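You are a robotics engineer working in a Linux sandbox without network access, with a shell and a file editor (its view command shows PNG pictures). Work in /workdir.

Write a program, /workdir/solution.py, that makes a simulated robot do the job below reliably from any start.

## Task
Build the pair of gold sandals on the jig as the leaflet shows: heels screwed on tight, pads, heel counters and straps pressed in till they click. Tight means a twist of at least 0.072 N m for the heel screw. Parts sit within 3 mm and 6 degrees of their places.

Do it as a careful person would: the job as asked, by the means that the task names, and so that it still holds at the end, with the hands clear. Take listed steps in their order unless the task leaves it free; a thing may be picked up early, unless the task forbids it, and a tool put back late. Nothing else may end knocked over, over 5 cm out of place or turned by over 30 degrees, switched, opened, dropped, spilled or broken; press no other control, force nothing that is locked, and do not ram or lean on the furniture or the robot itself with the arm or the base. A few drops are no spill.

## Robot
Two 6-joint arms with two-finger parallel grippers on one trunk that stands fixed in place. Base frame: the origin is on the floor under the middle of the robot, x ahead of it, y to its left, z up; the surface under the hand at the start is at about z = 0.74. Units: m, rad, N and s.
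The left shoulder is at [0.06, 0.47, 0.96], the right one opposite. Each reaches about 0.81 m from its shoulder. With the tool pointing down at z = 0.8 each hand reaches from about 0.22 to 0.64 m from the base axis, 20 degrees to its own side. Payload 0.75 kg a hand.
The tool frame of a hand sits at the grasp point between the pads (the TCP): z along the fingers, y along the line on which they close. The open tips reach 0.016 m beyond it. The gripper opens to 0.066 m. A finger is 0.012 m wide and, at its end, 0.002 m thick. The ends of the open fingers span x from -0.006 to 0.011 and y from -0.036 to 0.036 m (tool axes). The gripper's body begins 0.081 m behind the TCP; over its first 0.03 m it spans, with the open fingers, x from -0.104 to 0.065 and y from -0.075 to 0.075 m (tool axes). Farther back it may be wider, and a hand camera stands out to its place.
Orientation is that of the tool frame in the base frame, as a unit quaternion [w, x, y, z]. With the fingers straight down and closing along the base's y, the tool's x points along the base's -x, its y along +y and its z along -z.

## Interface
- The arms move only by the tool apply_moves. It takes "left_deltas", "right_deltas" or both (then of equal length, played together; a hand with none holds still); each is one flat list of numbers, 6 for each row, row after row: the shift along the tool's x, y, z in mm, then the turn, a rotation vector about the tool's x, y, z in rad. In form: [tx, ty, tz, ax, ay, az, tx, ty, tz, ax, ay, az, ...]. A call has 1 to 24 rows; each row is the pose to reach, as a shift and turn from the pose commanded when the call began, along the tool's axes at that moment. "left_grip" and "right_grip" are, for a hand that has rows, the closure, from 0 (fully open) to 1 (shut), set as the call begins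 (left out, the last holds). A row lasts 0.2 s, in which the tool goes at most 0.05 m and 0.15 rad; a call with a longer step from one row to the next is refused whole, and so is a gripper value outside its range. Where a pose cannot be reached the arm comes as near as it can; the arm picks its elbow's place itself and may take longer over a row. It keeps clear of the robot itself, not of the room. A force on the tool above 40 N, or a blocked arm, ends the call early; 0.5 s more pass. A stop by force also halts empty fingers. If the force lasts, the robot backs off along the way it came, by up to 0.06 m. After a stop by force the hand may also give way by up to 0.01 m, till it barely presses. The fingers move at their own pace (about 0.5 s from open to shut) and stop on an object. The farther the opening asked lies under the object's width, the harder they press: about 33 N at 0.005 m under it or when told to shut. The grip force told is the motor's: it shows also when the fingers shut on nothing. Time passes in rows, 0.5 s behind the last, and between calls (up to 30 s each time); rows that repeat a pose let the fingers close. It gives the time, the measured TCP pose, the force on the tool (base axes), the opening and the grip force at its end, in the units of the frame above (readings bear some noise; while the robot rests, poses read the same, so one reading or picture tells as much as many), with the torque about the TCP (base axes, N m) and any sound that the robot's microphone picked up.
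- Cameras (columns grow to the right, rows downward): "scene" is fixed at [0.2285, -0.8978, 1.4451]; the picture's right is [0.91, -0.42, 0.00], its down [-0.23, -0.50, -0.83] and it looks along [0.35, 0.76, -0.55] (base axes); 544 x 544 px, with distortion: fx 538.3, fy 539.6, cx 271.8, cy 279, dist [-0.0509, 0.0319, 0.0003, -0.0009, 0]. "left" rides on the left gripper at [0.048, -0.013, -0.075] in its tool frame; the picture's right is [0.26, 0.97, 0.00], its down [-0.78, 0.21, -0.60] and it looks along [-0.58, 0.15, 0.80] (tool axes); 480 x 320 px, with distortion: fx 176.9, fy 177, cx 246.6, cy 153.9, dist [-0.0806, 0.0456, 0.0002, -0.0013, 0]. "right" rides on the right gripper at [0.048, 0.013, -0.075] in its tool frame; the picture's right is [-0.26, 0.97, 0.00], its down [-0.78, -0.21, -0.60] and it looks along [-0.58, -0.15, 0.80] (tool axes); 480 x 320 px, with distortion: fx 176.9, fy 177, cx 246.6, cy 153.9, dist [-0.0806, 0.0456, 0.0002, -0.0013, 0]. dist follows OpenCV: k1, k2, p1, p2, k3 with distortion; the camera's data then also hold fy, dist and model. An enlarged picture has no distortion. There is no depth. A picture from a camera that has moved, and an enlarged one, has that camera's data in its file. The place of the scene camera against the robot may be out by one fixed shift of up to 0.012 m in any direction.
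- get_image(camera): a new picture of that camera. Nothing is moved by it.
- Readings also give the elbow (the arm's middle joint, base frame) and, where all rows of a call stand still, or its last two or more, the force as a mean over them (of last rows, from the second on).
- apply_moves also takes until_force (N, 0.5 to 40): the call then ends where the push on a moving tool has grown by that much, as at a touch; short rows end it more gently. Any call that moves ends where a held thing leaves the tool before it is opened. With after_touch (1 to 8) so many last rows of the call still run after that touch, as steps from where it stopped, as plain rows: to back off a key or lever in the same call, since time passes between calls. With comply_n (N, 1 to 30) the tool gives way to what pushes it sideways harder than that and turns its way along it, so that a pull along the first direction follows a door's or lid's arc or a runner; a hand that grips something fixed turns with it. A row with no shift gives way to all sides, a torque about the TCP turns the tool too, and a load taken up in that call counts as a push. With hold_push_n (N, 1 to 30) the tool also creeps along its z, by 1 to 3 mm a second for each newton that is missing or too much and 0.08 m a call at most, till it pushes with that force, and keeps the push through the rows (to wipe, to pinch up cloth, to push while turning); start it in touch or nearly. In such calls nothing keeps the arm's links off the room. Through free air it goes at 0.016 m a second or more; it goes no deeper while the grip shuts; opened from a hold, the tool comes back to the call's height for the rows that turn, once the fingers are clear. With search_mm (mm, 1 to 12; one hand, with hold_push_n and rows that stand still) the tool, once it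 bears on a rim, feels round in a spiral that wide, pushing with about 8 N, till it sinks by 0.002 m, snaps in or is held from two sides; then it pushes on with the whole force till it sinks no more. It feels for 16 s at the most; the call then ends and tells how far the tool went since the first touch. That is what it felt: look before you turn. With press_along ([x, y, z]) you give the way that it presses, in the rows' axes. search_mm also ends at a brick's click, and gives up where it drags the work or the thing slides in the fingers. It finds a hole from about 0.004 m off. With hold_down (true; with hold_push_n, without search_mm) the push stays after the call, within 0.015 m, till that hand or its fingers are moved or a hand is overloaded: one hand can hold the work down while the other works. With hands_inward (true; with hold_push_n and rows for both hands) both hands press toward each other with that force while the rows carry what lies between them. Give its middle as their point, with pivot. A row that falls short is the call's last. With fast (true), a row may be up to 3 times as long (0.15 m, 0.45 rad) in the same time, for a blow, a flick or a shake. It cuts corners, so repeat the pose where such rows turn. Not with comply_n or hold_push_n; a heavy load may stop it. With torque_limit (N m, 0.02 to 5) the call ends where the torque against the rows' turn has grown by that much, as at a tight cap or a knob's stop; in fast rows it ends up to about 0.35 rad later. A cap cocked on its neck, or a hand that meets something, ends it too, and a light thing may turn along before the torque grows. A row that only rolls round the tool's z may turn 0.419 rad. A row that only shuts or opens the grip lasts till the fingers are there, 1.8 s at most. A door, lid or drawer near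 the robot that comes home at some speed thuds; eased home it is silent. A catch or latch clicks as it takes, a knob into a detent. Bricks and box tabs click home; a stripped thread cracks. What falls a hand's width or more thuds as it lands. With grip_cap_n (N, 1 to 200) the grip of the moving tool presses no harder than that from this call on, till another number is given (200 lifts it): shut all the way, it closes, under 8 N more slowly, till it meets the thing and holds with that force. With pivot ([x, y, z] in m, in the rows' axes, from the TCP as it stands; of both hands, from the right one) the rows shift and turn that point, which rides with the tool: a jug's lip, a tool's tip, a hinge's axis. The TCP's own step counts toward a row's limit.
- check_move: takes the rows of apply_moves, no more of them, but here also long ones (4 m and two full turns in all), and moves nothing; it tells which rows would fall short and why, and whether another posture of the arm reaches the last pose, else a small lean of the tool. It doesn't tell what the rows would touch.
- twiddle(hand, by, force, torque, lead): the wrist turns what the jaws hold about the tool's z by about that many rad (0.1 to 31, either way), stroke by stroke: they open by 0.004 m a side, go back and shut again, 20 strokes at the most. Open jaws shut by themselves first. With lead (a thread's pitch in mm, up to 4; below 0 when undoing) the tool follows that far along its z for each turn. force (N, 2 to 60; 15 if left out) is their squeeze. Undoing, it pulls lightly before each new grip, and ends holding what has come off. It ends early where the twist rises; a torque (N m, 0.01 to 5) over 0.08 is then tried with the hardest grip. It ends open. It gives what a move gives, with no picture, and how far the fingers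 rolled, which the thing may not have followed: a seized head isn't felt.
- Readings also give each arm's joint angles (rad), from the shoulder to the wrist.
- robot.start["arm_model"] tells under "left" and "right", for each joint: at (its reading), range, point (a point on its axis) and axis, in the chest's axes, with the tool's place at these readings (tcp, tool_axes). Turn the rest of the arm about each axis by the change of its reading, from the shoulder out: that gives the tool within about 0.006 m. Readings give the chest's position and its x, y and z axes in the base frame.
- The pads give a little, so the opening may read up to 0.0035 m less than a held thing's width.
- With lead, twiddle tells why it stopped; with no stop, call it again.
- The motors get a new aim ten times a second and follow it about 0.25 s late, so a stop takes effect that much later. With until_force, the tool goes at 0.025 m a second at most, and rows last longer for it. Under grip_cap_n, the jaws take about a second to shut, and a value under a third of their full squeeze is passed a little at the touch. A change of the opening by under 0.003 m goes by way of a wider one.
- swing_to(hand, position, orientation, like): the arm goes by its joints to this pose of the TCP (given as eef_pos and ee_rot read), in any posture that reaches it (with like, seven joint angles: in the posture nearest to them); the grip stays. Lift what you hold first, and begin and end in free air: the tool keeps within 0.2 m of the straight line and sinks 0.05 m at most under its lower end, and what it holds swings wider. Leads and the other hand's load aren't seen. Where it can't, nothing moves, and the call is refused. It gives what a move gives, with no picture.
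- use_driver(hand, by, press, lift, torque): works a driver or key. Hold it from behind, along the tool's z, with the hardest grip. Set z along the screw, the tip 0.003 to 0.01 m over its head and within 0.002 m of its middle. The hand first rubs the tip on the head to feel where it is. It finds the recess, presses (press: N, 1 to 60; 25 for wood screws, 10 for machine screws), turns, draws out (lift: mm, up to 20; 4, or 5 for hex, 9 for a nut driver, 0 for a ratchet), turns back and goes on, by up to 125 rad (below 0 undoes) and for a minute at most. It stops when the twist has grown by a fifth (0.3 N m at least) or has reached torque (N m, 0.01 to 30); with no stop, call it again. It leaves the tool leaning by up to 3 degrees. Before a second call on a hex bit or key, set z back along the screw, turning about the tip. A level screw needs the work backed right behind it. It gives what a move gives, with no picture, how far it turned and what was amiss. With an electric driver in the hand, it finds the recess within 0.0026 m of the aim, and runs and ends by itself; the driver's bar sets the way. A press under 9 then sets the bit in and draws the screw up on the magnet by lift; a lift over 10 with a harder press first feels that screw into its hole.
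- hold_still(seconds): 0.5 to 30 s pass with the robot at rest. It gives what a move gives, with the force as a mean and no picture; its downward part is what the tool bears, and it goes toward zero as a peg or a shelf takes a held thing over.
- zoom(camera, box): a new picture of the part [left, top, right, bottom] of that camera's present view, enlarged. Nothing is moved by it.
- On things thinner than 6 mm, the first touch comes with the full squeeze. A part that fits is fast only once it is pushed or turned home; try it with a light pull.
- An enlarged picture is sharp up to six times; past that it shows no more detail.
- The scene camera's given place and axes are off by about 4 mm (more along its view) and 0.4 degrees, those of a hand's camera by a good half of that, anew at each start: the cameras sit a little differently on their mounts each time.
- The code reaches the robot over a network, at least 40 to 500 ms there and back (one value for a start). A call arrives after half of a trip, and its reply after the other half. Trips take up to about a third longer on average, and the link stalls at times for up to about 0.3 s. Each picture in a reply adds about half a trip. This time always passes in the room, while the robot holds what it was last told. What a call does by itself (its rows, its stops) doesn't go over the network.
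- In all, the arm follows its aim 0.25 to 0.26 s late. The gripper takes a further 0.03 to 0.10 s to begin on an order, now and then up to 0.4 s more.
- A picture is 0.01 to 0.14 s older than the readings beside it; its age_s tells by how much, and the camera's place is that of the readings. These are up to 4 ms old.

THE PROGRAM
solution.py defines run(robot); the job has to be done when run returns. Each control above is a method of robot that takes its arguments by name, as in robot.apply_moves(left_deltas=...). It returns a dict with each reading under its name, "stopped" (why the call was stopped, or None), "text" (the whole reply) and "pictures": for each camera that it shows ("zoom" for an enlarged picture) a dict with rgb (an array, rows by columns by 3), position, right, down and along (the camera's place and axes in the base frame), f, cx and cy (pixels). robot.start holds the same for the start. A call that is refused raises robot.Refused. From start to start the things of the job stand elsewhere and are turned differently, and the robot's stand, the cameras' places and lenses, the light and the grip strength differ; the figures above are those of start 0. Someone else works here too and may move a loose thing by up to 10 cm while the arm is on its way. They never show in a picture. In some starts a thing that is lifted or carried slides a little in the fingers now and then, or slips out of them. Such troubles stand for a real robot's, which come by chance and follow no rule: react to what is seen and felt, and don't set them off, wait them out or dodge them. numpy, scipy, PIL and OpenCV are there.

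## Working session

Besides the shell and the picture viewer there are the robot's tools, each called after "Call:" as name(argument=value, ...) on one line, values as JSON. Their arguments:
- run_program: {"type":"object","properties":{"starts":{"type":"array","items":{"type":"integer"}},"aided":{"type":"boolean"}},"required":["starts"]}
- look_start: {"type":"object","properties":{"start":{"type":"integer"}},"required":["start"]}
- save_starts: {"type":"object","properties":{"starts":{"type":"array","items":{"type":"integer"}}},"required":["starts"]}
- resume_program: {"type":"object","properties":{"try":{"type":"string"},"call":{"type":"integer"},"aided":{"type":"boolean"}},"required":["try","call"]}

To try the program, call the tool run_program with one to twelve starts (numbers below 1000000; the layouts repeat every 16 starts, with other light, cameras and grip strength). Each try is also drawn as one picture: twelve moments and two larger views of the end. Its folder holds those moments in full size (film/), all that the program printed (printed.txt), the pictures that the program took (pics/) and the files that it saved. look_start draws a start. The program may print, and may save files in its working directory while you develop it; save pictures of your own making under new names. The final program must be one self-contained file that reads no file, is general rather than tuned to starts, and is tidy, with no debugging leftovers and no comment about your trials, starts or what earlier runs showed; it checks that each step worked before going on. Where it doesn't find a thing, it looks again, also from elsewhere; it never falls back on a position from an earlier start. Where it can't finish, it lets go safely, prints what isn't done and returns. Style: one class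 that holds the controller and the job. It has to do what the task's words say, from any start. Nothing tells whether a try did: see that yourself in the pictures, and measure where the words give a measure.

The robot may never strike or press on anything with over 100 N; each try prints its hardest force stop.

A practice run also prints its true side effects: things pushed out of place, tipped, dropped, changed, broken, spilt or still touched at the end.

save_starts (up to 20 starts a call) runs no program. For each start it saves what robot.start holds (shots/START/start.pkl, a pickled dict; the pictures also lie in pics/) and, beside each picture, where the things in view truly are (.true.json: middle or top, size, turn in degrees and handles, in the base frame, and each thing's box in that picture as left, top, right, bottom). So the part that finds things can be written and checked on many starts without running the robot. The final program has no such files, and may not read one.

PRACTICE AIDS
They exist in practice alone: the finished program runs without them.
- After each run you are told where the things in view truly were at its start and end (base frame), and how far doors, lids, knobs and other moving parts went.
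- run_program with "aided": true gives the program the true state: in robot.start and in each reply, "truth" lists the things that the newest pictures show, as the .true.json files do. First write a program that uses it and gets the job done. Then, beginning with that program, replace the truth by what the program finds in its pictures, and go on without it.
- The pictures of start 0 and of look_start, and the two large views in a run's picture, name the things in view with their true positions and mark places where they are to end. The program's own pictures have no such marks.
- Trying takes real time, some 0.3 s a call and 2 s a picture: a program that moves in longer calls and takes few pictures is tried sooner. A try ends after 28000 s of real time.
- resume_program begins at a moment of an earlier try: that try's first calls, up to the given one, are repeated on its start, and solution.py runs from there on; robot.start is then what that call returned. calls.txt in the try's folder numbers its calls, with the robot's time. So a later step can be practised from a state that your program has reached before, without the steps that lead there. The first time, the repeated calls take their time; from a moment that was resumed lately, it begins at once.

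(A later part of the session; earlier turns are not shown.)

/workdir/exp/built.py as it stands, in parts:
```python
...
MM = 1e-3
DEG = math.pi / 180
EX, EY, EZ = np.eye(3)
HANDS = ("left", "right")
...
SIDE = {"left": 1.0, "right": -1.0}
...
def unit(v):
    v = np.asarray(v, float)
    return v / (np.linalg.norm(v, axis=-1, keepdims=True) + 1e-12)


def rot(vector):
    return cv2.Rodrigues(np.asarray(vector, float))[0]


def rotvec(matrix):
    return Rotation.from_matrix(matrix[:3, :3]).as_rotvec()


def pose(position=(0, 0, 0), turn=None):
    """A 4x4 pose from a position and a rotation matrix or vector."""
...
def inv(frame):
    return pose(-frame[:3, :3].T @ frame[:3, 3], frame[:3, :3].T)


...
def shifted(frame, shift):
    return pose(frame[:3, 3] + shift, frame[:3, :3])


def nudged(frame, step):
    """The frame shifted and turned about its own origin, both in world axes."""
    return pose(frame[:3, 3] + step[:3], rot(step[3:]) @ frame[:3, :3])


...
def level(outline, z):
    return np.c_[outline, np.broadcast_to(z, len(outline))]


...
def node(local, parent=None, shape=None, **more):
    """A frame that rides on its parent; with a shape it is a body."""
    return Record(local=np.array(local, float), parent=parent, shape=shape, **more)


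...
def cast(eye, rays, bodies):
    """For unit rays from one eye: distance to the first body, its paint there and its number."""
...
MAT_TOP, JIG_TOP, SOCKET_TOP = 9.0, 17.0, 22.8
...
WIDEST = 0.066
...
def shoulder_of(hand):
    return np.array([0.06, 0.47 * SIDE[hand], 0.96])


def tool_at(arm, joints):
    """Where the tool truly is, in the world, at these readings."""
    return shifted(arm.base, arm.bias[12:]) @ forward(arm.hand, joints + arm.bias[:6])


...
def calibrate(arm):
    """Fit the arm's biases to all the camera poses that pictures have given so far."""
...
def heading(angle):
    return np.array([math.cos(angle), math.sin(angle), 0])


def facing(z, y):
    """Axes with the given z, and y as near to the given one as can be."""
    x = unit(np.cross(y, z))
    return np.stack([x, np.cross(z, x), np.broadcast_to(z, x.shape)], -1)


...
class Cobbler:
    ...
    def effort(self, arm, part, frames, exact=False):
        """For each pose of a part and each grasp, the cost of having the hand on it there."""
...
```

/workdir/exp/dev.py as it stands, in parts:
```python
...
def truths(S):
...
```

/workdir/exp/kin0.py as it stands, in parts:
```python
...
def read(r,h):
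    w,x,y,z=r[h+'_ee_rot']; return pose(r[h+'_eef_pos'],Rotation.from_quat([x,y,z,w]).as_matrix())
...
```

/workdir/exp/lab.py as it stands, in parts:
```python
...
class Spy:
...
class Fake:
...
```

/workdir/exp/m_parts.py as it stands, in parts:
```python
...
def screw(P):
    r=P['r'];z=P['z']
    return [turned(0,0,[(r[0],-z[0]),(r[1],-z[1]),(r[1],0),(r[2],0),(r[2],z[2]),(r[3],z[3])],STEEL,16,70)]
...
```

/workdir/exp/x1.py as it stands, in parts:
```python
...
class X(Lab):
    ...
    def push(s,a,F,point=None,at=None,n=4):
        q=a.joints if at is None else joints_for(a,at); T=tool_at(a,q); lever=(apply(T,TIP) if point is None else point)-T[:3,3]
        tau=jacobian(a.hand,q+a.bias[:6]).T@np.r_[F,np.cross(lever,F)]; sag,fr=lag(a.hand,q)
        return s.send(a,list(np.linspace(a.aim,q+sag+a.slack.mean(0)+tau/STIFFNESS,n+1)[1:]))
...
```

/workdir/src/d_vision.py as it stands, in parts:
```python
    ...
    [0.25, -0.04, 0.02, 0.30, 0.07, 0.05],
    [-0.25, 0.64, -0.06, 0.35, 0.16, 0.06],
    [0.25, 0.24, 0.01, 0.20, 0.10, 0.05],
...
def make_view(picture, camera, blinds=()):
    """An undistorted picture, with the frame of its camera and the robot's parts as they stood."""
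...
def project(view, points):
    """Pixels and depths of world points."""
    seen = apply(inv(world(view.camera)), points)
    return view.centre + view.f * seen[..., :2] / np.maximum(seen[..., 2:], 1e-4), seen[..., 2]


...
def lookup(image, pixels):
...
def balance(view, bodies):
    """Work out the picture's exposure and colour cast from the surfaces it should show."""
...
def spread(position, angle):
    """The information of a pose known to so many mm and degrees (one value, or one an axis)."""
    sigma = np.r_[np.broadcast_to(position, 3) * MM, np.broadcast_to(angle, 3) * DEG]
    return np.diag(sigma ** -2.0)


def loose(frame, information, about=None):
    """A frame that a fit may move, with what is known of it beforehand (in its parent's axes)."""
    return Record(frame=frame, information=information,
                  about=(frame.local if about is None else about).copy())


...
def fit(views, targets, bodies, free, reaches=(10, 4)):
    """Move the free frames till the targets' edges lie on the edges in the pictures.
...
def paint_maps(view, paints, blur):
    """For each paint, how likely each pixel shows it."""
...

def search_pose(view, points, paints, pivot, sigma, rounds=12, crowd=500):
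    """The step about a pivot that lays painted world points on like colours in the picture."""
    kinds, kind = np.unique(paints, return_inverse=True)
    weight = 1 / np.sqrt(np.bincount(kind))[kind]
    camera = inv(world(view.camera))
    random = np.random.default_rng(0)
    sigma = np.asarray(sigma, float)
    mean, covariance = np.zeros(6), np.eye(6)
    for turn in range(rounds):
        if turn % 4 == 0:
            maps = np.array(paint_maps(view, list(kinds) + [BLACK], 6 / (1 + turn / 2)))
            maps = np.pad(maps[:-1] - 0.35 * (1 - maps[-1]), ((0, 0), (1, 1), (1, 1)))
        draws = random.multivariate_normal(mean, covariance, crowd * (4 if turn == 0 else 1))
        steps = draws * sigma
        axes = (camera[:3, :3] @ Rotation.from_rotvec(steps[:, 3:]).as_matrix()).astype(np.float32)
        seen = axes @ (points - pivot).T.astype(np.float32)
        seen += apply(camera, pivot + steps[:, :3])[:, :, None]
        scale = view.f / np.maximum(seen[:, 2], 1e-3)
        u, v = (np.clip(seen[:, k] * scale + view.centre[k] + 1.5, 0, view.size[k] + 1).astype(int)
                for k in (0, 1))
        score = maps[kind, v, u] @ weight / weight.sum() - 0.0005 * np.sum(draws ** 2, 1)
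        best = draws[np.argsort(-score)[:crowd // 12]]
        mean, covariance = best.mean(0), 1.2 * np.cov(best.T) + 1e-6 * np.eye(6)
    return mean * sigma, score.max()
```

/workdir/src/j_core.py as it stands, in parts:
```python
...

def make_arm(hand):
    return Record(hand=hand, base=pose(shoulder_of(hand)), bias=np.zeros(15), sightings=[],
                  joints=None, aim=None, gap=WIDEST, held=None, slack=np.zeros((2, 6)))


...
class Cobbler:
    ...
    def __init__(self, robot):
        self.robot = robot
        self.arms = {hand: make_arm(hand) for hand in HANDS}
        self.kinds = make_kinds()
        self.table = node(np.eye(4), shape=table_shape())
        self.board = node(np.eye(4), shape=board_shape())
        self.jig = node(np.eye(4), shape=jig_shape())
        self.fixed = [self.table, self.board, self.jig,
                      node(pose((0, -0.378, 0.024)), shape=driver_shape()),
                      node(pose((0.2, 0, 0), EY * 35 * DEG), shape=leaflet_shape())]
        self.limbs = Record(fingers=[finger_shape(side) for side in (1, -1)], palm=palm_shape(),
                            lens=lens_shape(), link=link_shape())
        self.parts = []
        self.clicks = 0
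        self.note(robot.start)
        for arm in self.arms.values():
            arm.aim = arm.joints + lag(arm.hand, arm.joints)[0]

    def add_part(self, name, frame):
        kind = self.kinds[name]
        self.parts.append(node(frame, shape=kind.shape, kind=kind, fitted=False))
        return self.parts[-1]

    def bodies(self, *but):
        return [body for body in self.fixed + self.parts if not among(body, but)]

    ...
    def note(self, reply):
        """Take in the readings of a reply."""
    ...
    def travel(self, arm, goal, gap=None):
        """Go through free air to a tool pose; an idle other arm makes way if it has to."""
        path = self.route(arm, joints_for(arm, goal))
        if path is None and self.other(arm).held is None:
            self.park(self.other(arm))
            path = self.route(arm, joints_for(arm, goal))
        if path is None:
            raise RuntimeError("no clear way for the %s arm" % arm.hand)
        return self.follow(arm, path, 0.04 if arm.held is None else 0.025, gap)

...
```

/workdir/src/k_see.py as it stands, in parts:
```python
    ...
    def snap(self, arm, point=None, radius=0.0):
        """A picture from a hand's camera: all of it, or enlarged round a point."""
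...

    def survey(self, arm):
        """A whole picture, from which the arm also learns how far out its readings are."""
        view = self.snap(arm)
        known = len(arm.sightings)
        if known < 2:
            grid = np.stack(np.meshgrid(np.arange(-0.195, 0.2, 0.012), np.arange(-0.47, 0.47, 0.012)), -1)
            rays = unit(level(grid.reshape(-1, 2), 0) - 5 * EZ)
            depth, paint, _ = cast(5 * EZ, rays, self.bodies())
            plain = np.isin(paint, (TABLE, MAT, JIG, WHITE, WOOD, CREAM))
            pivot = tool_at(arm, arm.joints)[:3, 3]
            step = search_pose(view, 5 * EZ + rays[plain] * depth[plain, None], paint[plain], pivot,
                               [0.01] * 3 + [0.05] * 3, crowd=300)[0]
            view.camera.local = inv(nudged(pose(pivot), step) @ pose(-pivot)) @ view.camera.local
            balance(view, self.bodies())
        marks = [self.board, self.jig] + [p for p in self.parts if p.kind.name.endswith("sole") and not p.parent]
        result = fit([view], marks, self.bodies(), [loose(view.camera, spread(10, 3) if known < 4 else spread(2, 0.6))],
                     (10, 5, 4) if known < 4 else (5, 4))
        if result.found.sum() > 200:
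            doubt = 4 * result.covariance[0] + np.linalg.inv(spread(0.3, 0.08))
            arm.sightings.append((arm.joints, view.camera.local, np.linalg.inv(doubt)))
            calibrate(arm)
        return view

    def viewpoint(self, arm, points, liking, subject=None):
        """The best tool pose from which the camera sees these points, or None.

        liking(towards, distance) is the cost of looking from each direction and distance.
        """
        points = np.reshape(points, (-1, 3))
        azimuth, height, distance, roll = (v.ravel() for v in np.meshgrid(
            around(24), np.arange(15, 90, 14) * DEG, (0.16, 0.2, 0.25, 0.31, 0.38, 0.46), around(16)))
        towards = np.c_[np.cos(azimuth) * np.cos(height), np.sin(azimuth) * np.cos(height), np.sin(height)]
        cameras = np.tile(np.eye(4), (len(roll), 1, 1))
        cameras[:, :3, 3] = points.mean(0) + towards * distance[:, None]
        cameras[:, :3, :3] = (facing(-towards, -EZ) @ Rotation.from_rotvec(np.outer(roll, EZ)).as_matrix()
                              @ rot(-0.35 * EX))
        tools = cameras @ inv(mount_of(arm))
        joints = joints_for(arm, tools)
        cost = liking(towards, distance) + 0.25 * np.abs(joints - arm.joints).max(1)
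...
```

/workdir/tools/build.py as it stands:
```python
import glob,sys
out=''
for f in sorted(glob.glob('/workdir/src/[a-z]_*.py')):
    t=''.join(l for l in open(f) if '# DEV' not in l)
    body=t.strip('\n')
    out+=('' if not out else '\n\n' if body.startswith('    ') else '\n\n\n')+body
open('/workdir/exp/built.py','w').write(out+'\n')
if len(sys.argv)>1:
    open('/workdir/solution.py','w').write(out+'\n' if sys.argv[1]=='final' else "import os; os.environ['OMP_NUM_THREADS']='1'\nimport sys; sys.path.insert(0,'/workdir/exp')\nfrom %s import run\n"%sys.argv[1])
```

```bash
cd /workdir
cd exp; cat > reach.py <<'E'
from x1 import *
s=X(Fake(6))
SEAT={'heel':(0,0,0),'sole':(0,0,0),'screw':(0,0,58),'pad':(0,0,53.6),'counter':(0,0,53),'wide':(124,0,8.3),'bow':(168,0,8)}
for S in (0,1,2,4,5,6,10,12,15):
    B,_=truths(S); s.parts=[]; o=[]
    for a in s.arms.values(): a.base=pose(shoulder_of(a.hand)-B)
    for n in SEAT:
        for side in HANDS:
            G=pose((np.array(SEAT[n])+(-76,55*SIDE[side],17))*MM); p=s.add_part(side+' sole' if n=='sole' else n,G); g=p.kind.grasps; t=[]
            for h in HANDS:
                c=s.effort(s.arms[h],p,G@p.kind.turns[:2],True)+g.costs; k,i=np.unravel_index(np.argmin(c),c.shape)
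                t.append('-' if c[k,i]>99 else '%.1f/w%.0f/t%.0f'%(c[k,i],g.widths[i]*1e3,np.arccos(-g.tools[i][2,2])/DEG))
            o.append(n[:2]+side[0].upper()+' '+','.join(t))
    print(S,' | '.join(o))
E
python reach.py
```

```text
0 heL 0.1/w47/t11,0.1/w47/t11 | heR 0.7/w47/t34,0.0/w47/t0 | soL 1.7/w53/t23,1.6/w53/t23 | soR -,0.3/w49/t11 | scL 0.4/w9/t11,0.4/w9/t11 | scR 1.2/w9/t34,0.2/w9/t0 | paL 1.2/w29/t11,1.0/w29/t0 | paR -,0.8/w29/t0 | coL 0.1/w54/t11,0.0/w54/t11 | coR -,0.0/w54/t0 | wiL 1.0/w22/t45,0.9/w22/t45 | wiR -,0.1/w22/t11 | boL -,- | boR -,0.4/w56/t23
1 heL 0.0/w47/t0,0.2/w47/t23 | heR 0.3/w47/t23,0.0/w47/t0 | soL 0.5/w49/t11,1.8/w53/t23 | soR 2.1/w53/t34,0.2/w49/t11 | scL 0.2/w9/t0,0.4/w9/t11 | scR 0.5/w9/t11,0.2/w9/t0 | paL 0.8/w29/t0,1.2/w29/t11 | paR 1.3/w29/t11,0.8/w29/t0 | coL 0.0/w54/t0,0.1/w54/t23 | coR 0.3/w54/t23,0.0/w54/t0 | wiL 0.1/w22/t23,0.7/w22/t45 | wiR 1.0/w22/t45,0.0/w22/t11 | boL 0.6/w56/t34,2.2/w11/t45 | boR -,0.4/w56/t23
2 heL 0.0/w47/t11,0.0/w47/t0 | heR 0.5/w47/t34,0.0/w47/t0 | soL 1.5/w53/t11,1.5/w53/t11 | soR -,0.0/w49/t11 | scL 0.2/w9/t0,0.2/w9/t0 | scR 0.9/w9/t23,0.2/w9/t0 | paL 0.8/w29/t0,0.8/w29/t0 | paR -,0.8/w29/t0 | coL 0.0/w54/t0,0.0/w54/t0 | coR -,0.0/w54/t0 | wiL 0.3/w22/t34,0.3/w22/t23 | wiR -,0.0/w22/t0 | boL 1.3/w11/t34,1.2/w11/t34 | boR -,0.2/w56/t11
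4 heL 0.2/w47/t23,0.0/w47/t0 | heR 1.1/w47/t45,0.0/w47/t0 | soL 1.9/w53/t23,0.6/w49/t11 | soR -,0.0/w49/t11 | scL 0.4/w9/t11,0.2/w9/t0 | scR 1.6/w9/t45,0.2/w9/t0 | paL 1.2/w29/t11,0.8/w29/t0 | paR -,0.8/w29/t0 | coL 0.2/w54/t23,0.0/w54/t0 | coR -,0.0/w54/t0 | wiL 0.8/w22/t45,0.1/w22/t11 | wiR -,0.0/w22/t0 | boL -,0.5/w56/t23 | boR -,0.1/w56/t0
5 heL 0.5/w47/t34,0.0/w47/t11 | heR -,0.0/w47/t0 | soL -,1.6/w53/t11 | soR -,0.8/w49/t11 | scL 1.0/w9/t23,0.3/w9/t0 | scR 2.7/w9/t56,0.2/w9/t0 | paL -,0.9/w29/t0 | paR -,0.8/w29/t0 | coL 1.0/w54/t45,0.0/w54/t11 | coR -,0.0/w54/t0 | wiL -,1.5/w22/t45 | wiR -,0.3/w22/t23 | boL -,- | boR -,0.6/w56/t34
6 heL 0.0/w47/t0,0.3/w47/t23 | heR 0.0/w47/t0,0.0/w47/t0 | soL 0.0/w49/t11,2.4/w53/t34 | soR 1.5/w53/t0,0.3/w49/t11 | scL 0.2/w9/t0,0.6/w9/t11 | scR 0.2/w9/t0,0.2/w9/t0 | paL 0.8/w29/t0,1.3/w29/t11 | paR 0.8/w29/t0,0.8/w29/t0 | coL 0.0/w54/t0,0.6/w54/t23 | coR 0.0/w54/t0,0.0/w54/t0 | wiL 0.0/w22/t0,0.7/w22/t45 | wiR 0.1/w22/t23,0.0/w22/t11 | boL 0.1/w56/t11,2.0/w11/t45 | boR 0.8/w11/t34,0.5/w56/t23
10 heL 0.0/w47/t0,0.0/w47/t0 | heR 0.4/w47/t23,0.0/w47/t0 | soL 0.7/w49/t11,1.0/w49/t11 | soR -,0.0/w49/t11 | scL 0.2/w9/t0,0.2/w9/t0 | scR 0.7/w9/t23,0.2/w9/t0 | paL 0.8/w29/t0,0.8/w29/t0 | paR 2.0/w29/t11,0.8/w29/t0 | coL 0.0/w54/t0,0.0/w54/t0 | coR 1.1/w4/t34,0.0/w54/t0 | wiL 0.1/w22/t23,0.1/w22/t11 | wiR 1.0/w22/t45,0.0/w22/t0 | boL 0.8/w56/t34,0.6/w56/t23 | boR -,0.0/w56/t0
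12 heL 0.0/w47/t0,0.6/w47/t34 | heR 0.2/w47/t23,0.0/w47/t11 | soL 0.7/w49/t11,- | soR 1.7/w53/t23,1.6/w53/t11 | scL 0.2/w9/t0,1.1/w9/t34 | scR 0.4/w9/t11,0.3/w9/t0 | paL 0.8/w29/t0,- | paR 1.2/w29/t11,0.9/w29/t0 | coL 0.0/w54/t0,1.6/w4/t23 | coR 0.1/w54/t11,0.0/w54/t11 | wiL 0.2/w22/t23,- | wiR 1.2/w22/t45,0.8/w22/t34 | boL 0.6/w56/t34,- | boR -,-
15 heL 0.2/w47/t23,0.2/w47/t23 | heR 1.0/w47/t45,0.0/w47/t0 | soL 2.0/w53/t34,1.9/w53/t34 | soR -,1.5/w53/t0 | scL 0.7/w9/t11,0.5/w9/t11 | scR 1.6/w9/t45,0.2/w9/t0 | paL 1.5/w29/t11,1.3/w29/t11 | paR -,0.8/w29/t0 | coL 0.2/w54/t23,0.1/w54/t23 | coR -,0.0/w54/t0 | wiL -,- | wiR -,0.6/w22/t34 | boL -,- | boR -,1.1/w56/t34
```

```bash
cd /workdir
python - <<'E'
s=open('src/d_vision.py').read()
s=s.replace("[-0.25, 0.64, -0.06, 0.35, 0.16, 0.06]","[-0.25, 0.52, -0.06, 0.35, 0.18, 0.06]")
open('src/d_vision.py','w').write(s)
s=open('src/k_see.py').read()
a=s.index("    def survey"); b=s.index("        marks = [self.board")
s=s[:a]+'''    def lock_on(self, view, pivot, sigma):
        """Move a view's camera till the colours of the board lie where the picture shows them."""
        grid = np.stack(np.meshgrid(np.arange(-0.195, 0.2, 0.012), np.arange(-0.47, 0.47, 0.012)), -1)
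        rays = unit(level(grid.reshape(-1, 2), 0) - 5 * EZ)
        depth, paint, _ = cast(5 * EZ, rays, self.bodies())
        plain = np.isin(paint, (TABLE, MAT, JIG, WHITE, WOOD, CREAM))
        step = search_pose(view, 5 * EZ + rays[plain] * depth[plain, None], paint[plain], pivot, sigma)
        view.camera.local = inv(nudged(pose(pivot), step) @ pose(-pivot)) @ view.camera.local
        balance(view, self.bodies())

    def find_board(self):
        """Place the board against the robot, roughly, with the scene camera."""
        height, width = self.robot.start["pictures"]["scene"]["rgb"].shape[:2]
        picture = self.robot.zoom(camera="scene", box=[0, 0, width, height])["pictures"]["zoom"]
        camera = pose(picture["position"], facing(unit(picture["along"]), picture["down"]))
        view = make_view(picture, node(shifted(camera, -TABLE_HEIGHT * EZ)))
        grid = np.stack(np.meshgrid(np.arange(0.1, 0.9, 0.01), np.arange(-0.7, 0.7, 0.01)), -1)
        grid = level(grid.reshape(-1, 2), 0)
        green = lookup(paint_maps(view, [MAT], 1)[0], project(view, grid)[0]) > 0.6
        if green.sum() < 300:
            raise Trouble("the kit's board is not in sight")
        view.camera.local = shifted(view.camera.local, -np.percentile(grid[green], (3, 97), 0).mean(0))
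        self.lock_on(view, np.zeros(3), (0.03, 0.04, 1e-4, 1e-4, 1e-4, 0.1))
        fit([view], self.landmarks(), self.bodies(), [loose(view.camera, spread((25, 25, 5), (0.3, 0.3, 1.5)))])
        for arm in self.arms.values():
            base = view.camera.local @ inv(camera)
            middle, turn = inv(base)[:3, 3], rot(EZ * rotvec(base)[2])
            arm.base = pose(turn @ (shoulder_of(arm.hand) - (*middle[:2], TABLE_HEIGHT)), turn)

    def landmarks(self):
        return [self.board, self.jig] + [p for p in self.parts if p.kind.name.endswith("sole") and not p.parent]

    def survey(self, arm):
        """A whole picture, from which the arm also learns how far out its readings are."""
        view = self.snap(arm)
        known = len(arm.sightings)
        if known < 2:
            self.lock_on(view, tool_at(arm, arm.joints)[:3, 3], [0.012] * 3 + [0.05] * 3)
'''+s[b:]
s=s.replace('''        marks = [self.board, self.jig] + [p for p in self.parts if p.kind.name.endswith("sole") and not p.parent]
        result = fit([view], marks,''','''        result = fit([view], self.landmarks(),''')
s=s.replace('''            calibrate(arm)
        return view
''','''            calibrate(arm)
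        view.found = result.found.sum()
        return view

    def look_from(self, arm, point, azimuth, height, distance):
        """Bring the camera as near as can be to this way of looking at a point."""
        wanted = heading(azimuth) * math.cos(height) + EZ * math.sin(height)
        tool = self.viewpoint(arm, point, lambda towards, far: 20 * abs(far - distance) - 10 * towards @ wanted)
        if tool is not None:
            self.travel(arm, tool, WIDEST)
        return tool is not None

    def tour(self, arm):
        """Pictures of this arm's half of the bench from all sides."""
        side = SIDE[arm.hand]
        return [self.survey(arm) for x, y, azimuth, height in TOUR
                if self.look_from(arm, (x, side * y, 0.03), side * azimuth, height, 0.25 if len(arm.sightings) > 2 else 0.31)]
''')
open('src/k_see.py','w').write(s)
s=open('src/d_vision.py').read()
s=s.replace("rounds=12, crowd=500","rounds=12, crowd=360").replace("return mean * sigma, score.max()","return mean * sigma")
open('src/d_vision.py','w').write(s)
s=open('src/j_core.py').read()
s=s.replace('''

def make_arm''','''TABLE_HEIGHT = 0.74
# Where the left camera looks on its round (x, y), and from where (azimuth, height).
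TOUR = ((0, 0.28, 3.14, 1.2), (-0.1, 0.13, 2.2, 1.0), (0, 0, 2.0, 0.6), (-0.12, 0.1, 0.8, 1.1),
        (0.12, 0.3, 1.7, 1.0), (-0.08, 0.38, 0, 1.2), (0, 0.46, -1.5, 1.0), (0.2, 0.42, -2.5, 0.9),
        (0.17, 0.38, 2.6, 1.2))


class Trouble(Exception):
    """A step did not go as it should."""


def make_arm''')
s=s.replace('''        self.parts = []
''','''        self.parts = []
        for hand in HANDS:
            self.add_part(hand + " sole", pose(np.array([-76, 180 * SIDE[hand], MAT_TOP]) * MM))
            self.add_part("pad", pose(np.array([-125, 285 * SIDE[hand], 17.7]) * MM))
''')
s=s.replace('raise RuntimeError("no clear','raise Trouble("no clear')
open('src/j_core.py','w').write(s)
s=open('exp/lab.py').read()
s=s.replace("s.B=B\n","s.B=B; s.parts=[]\n")
open('exp/lab.py','w').write(s)
E
python tools/build.py; cd exp; cat > t.py <<'E'
from x1 import *
def undist(p):
    K=np.array([[p['f'],0,p['cx']-.5],[0,p.get('fy',p['f']),p['cy']-.5],[0,0,1]]); K2=K.copy(); K2[1,1]=p['f']; p=dict(p); p['rgb']=cv2.undistort(p['rgb'],K,np.array(p.get('dist',[0]*5),float),None,K2); return p
s=X(Fake(0))
for S in sorted(int(f) for f in os.listdir('/workdir/shots')):
    F=Fake(S); s.robot=Spy(F); F.zoom=lambda camera,box:{'pictures':{'zoom':undist(F.start['pictures'][camera])}}
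    s.arms={h:make_arm(h) for h in HANDS}; s.note(F.start); t=time.time(); s.find_board(); B,T=truths(S); a=s.arms['left']
    o=[(inv(a.base)[:3,3]+shoulder_of('left')-B)*1e3,rotvec(a.base)[2]/DEG]
    for a in s.arms.values(): o.append(int(s.survey(a).found))
    print(S,*o,'%.1f'%(time.time()-t),[(((t['centre']-B)*1e3).round(),t['yaw'],t.get('size')) for t in T if 'leaflet' in t['name']][:1])
E
python t.py
```

```text
0 [-0.01 -4.24  0.  ] 0.09040679370612498 524 484 2.3 []
1 [-8.28  4.38  0.  ] 0.00707593500905122 391 639 2.2 []
2 [-6.11  2.74  0.  ] -0.24091197362474237 589 632 2.0 []
3 [-9.95 -0.25  0.  ] 0.23436559687909705 528 455 2.0 []
4 [1.31 0.27 0.  ] -0.27413588452078336 387 588 2.0 []
5 [-9.16  7.56  0.  ] 0.1619353078845156 336 459 2.0 []
6 [6.3  4.49 0.  ] 0.20123904088274072 247 603 2.1 []
7 [-1.2   0.35  0.  ] -0.07158944435794799 546 585 2.2 []
8 [8.14 0.46 0.  ] 0.271874501457049 371 419 2.1 []
9 [ 8.13 -2.41  0.  ] -0.24216130588775295 297 480 2.2 []
10 [-3.71  3.06  0.  ] 0.07069373540796305 507 489 2.2 []
11 [ 0.02 -6.97  0.  ] -0.2598638498380727 630 542 2.4 []
12 [-7.26  3.21  0.  ] -0.18378244349710846 543 607 1.9 []
13 [7.91 3.91 0.  ] -0.15771421990013207 250 582 1.9 []
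14 [ -0.25 -12.64   0.  ] 0.03448838349736741 342 640 1.9 []
15 [-1.14 -0.8   0.  ] 0.2661773255516734 454 402 2.1 []
```

```bash
cd /workdir; ls; wc -l src/*.py exp/*.py
```

```text
exp
pics
runs
shots
solution.py
src
start0
tmp
tools
    77 src/a_geom.py
   165 src/b_mesh.py
   191 src/c_models.py
   264 src/d_vision.py
   126 src/e_arm.py
   156 src/f_plan.py
   205 src/j_core.py
   122 src/k_see.py
    19 src/l_job.py
  1319 exp/built.py
    87 exp/collect.py
    89 exp/dev.py
    25 exp/fr.py
    29 exp/ident.py
    35 exp/ident2.py
    15 exp/ident3.py
    36 exp/kcal.py
    15 exp/kcal2.py
    33 exp/kin0.py
    55 exp/lab.py
     7 exp/lg.py
    76 exp/m_board.py
    31 exp/m_board2.py
    56 exp/m_board3.py
    29 exp/m_fing.py
    87 exp/m_parts.py
    20 exp/ortho.py
    10 exp/pixc.py
    14 exp/reach.py
    10 exp/see6.py
     9 exp/see6b.py
    10 exp/t.py
    75 exp/x1.py
    21 exp/x2.py
    34 exp/x3.py
    19 exp/x4.py
    16 exp/x_step.py
  3587 total
```

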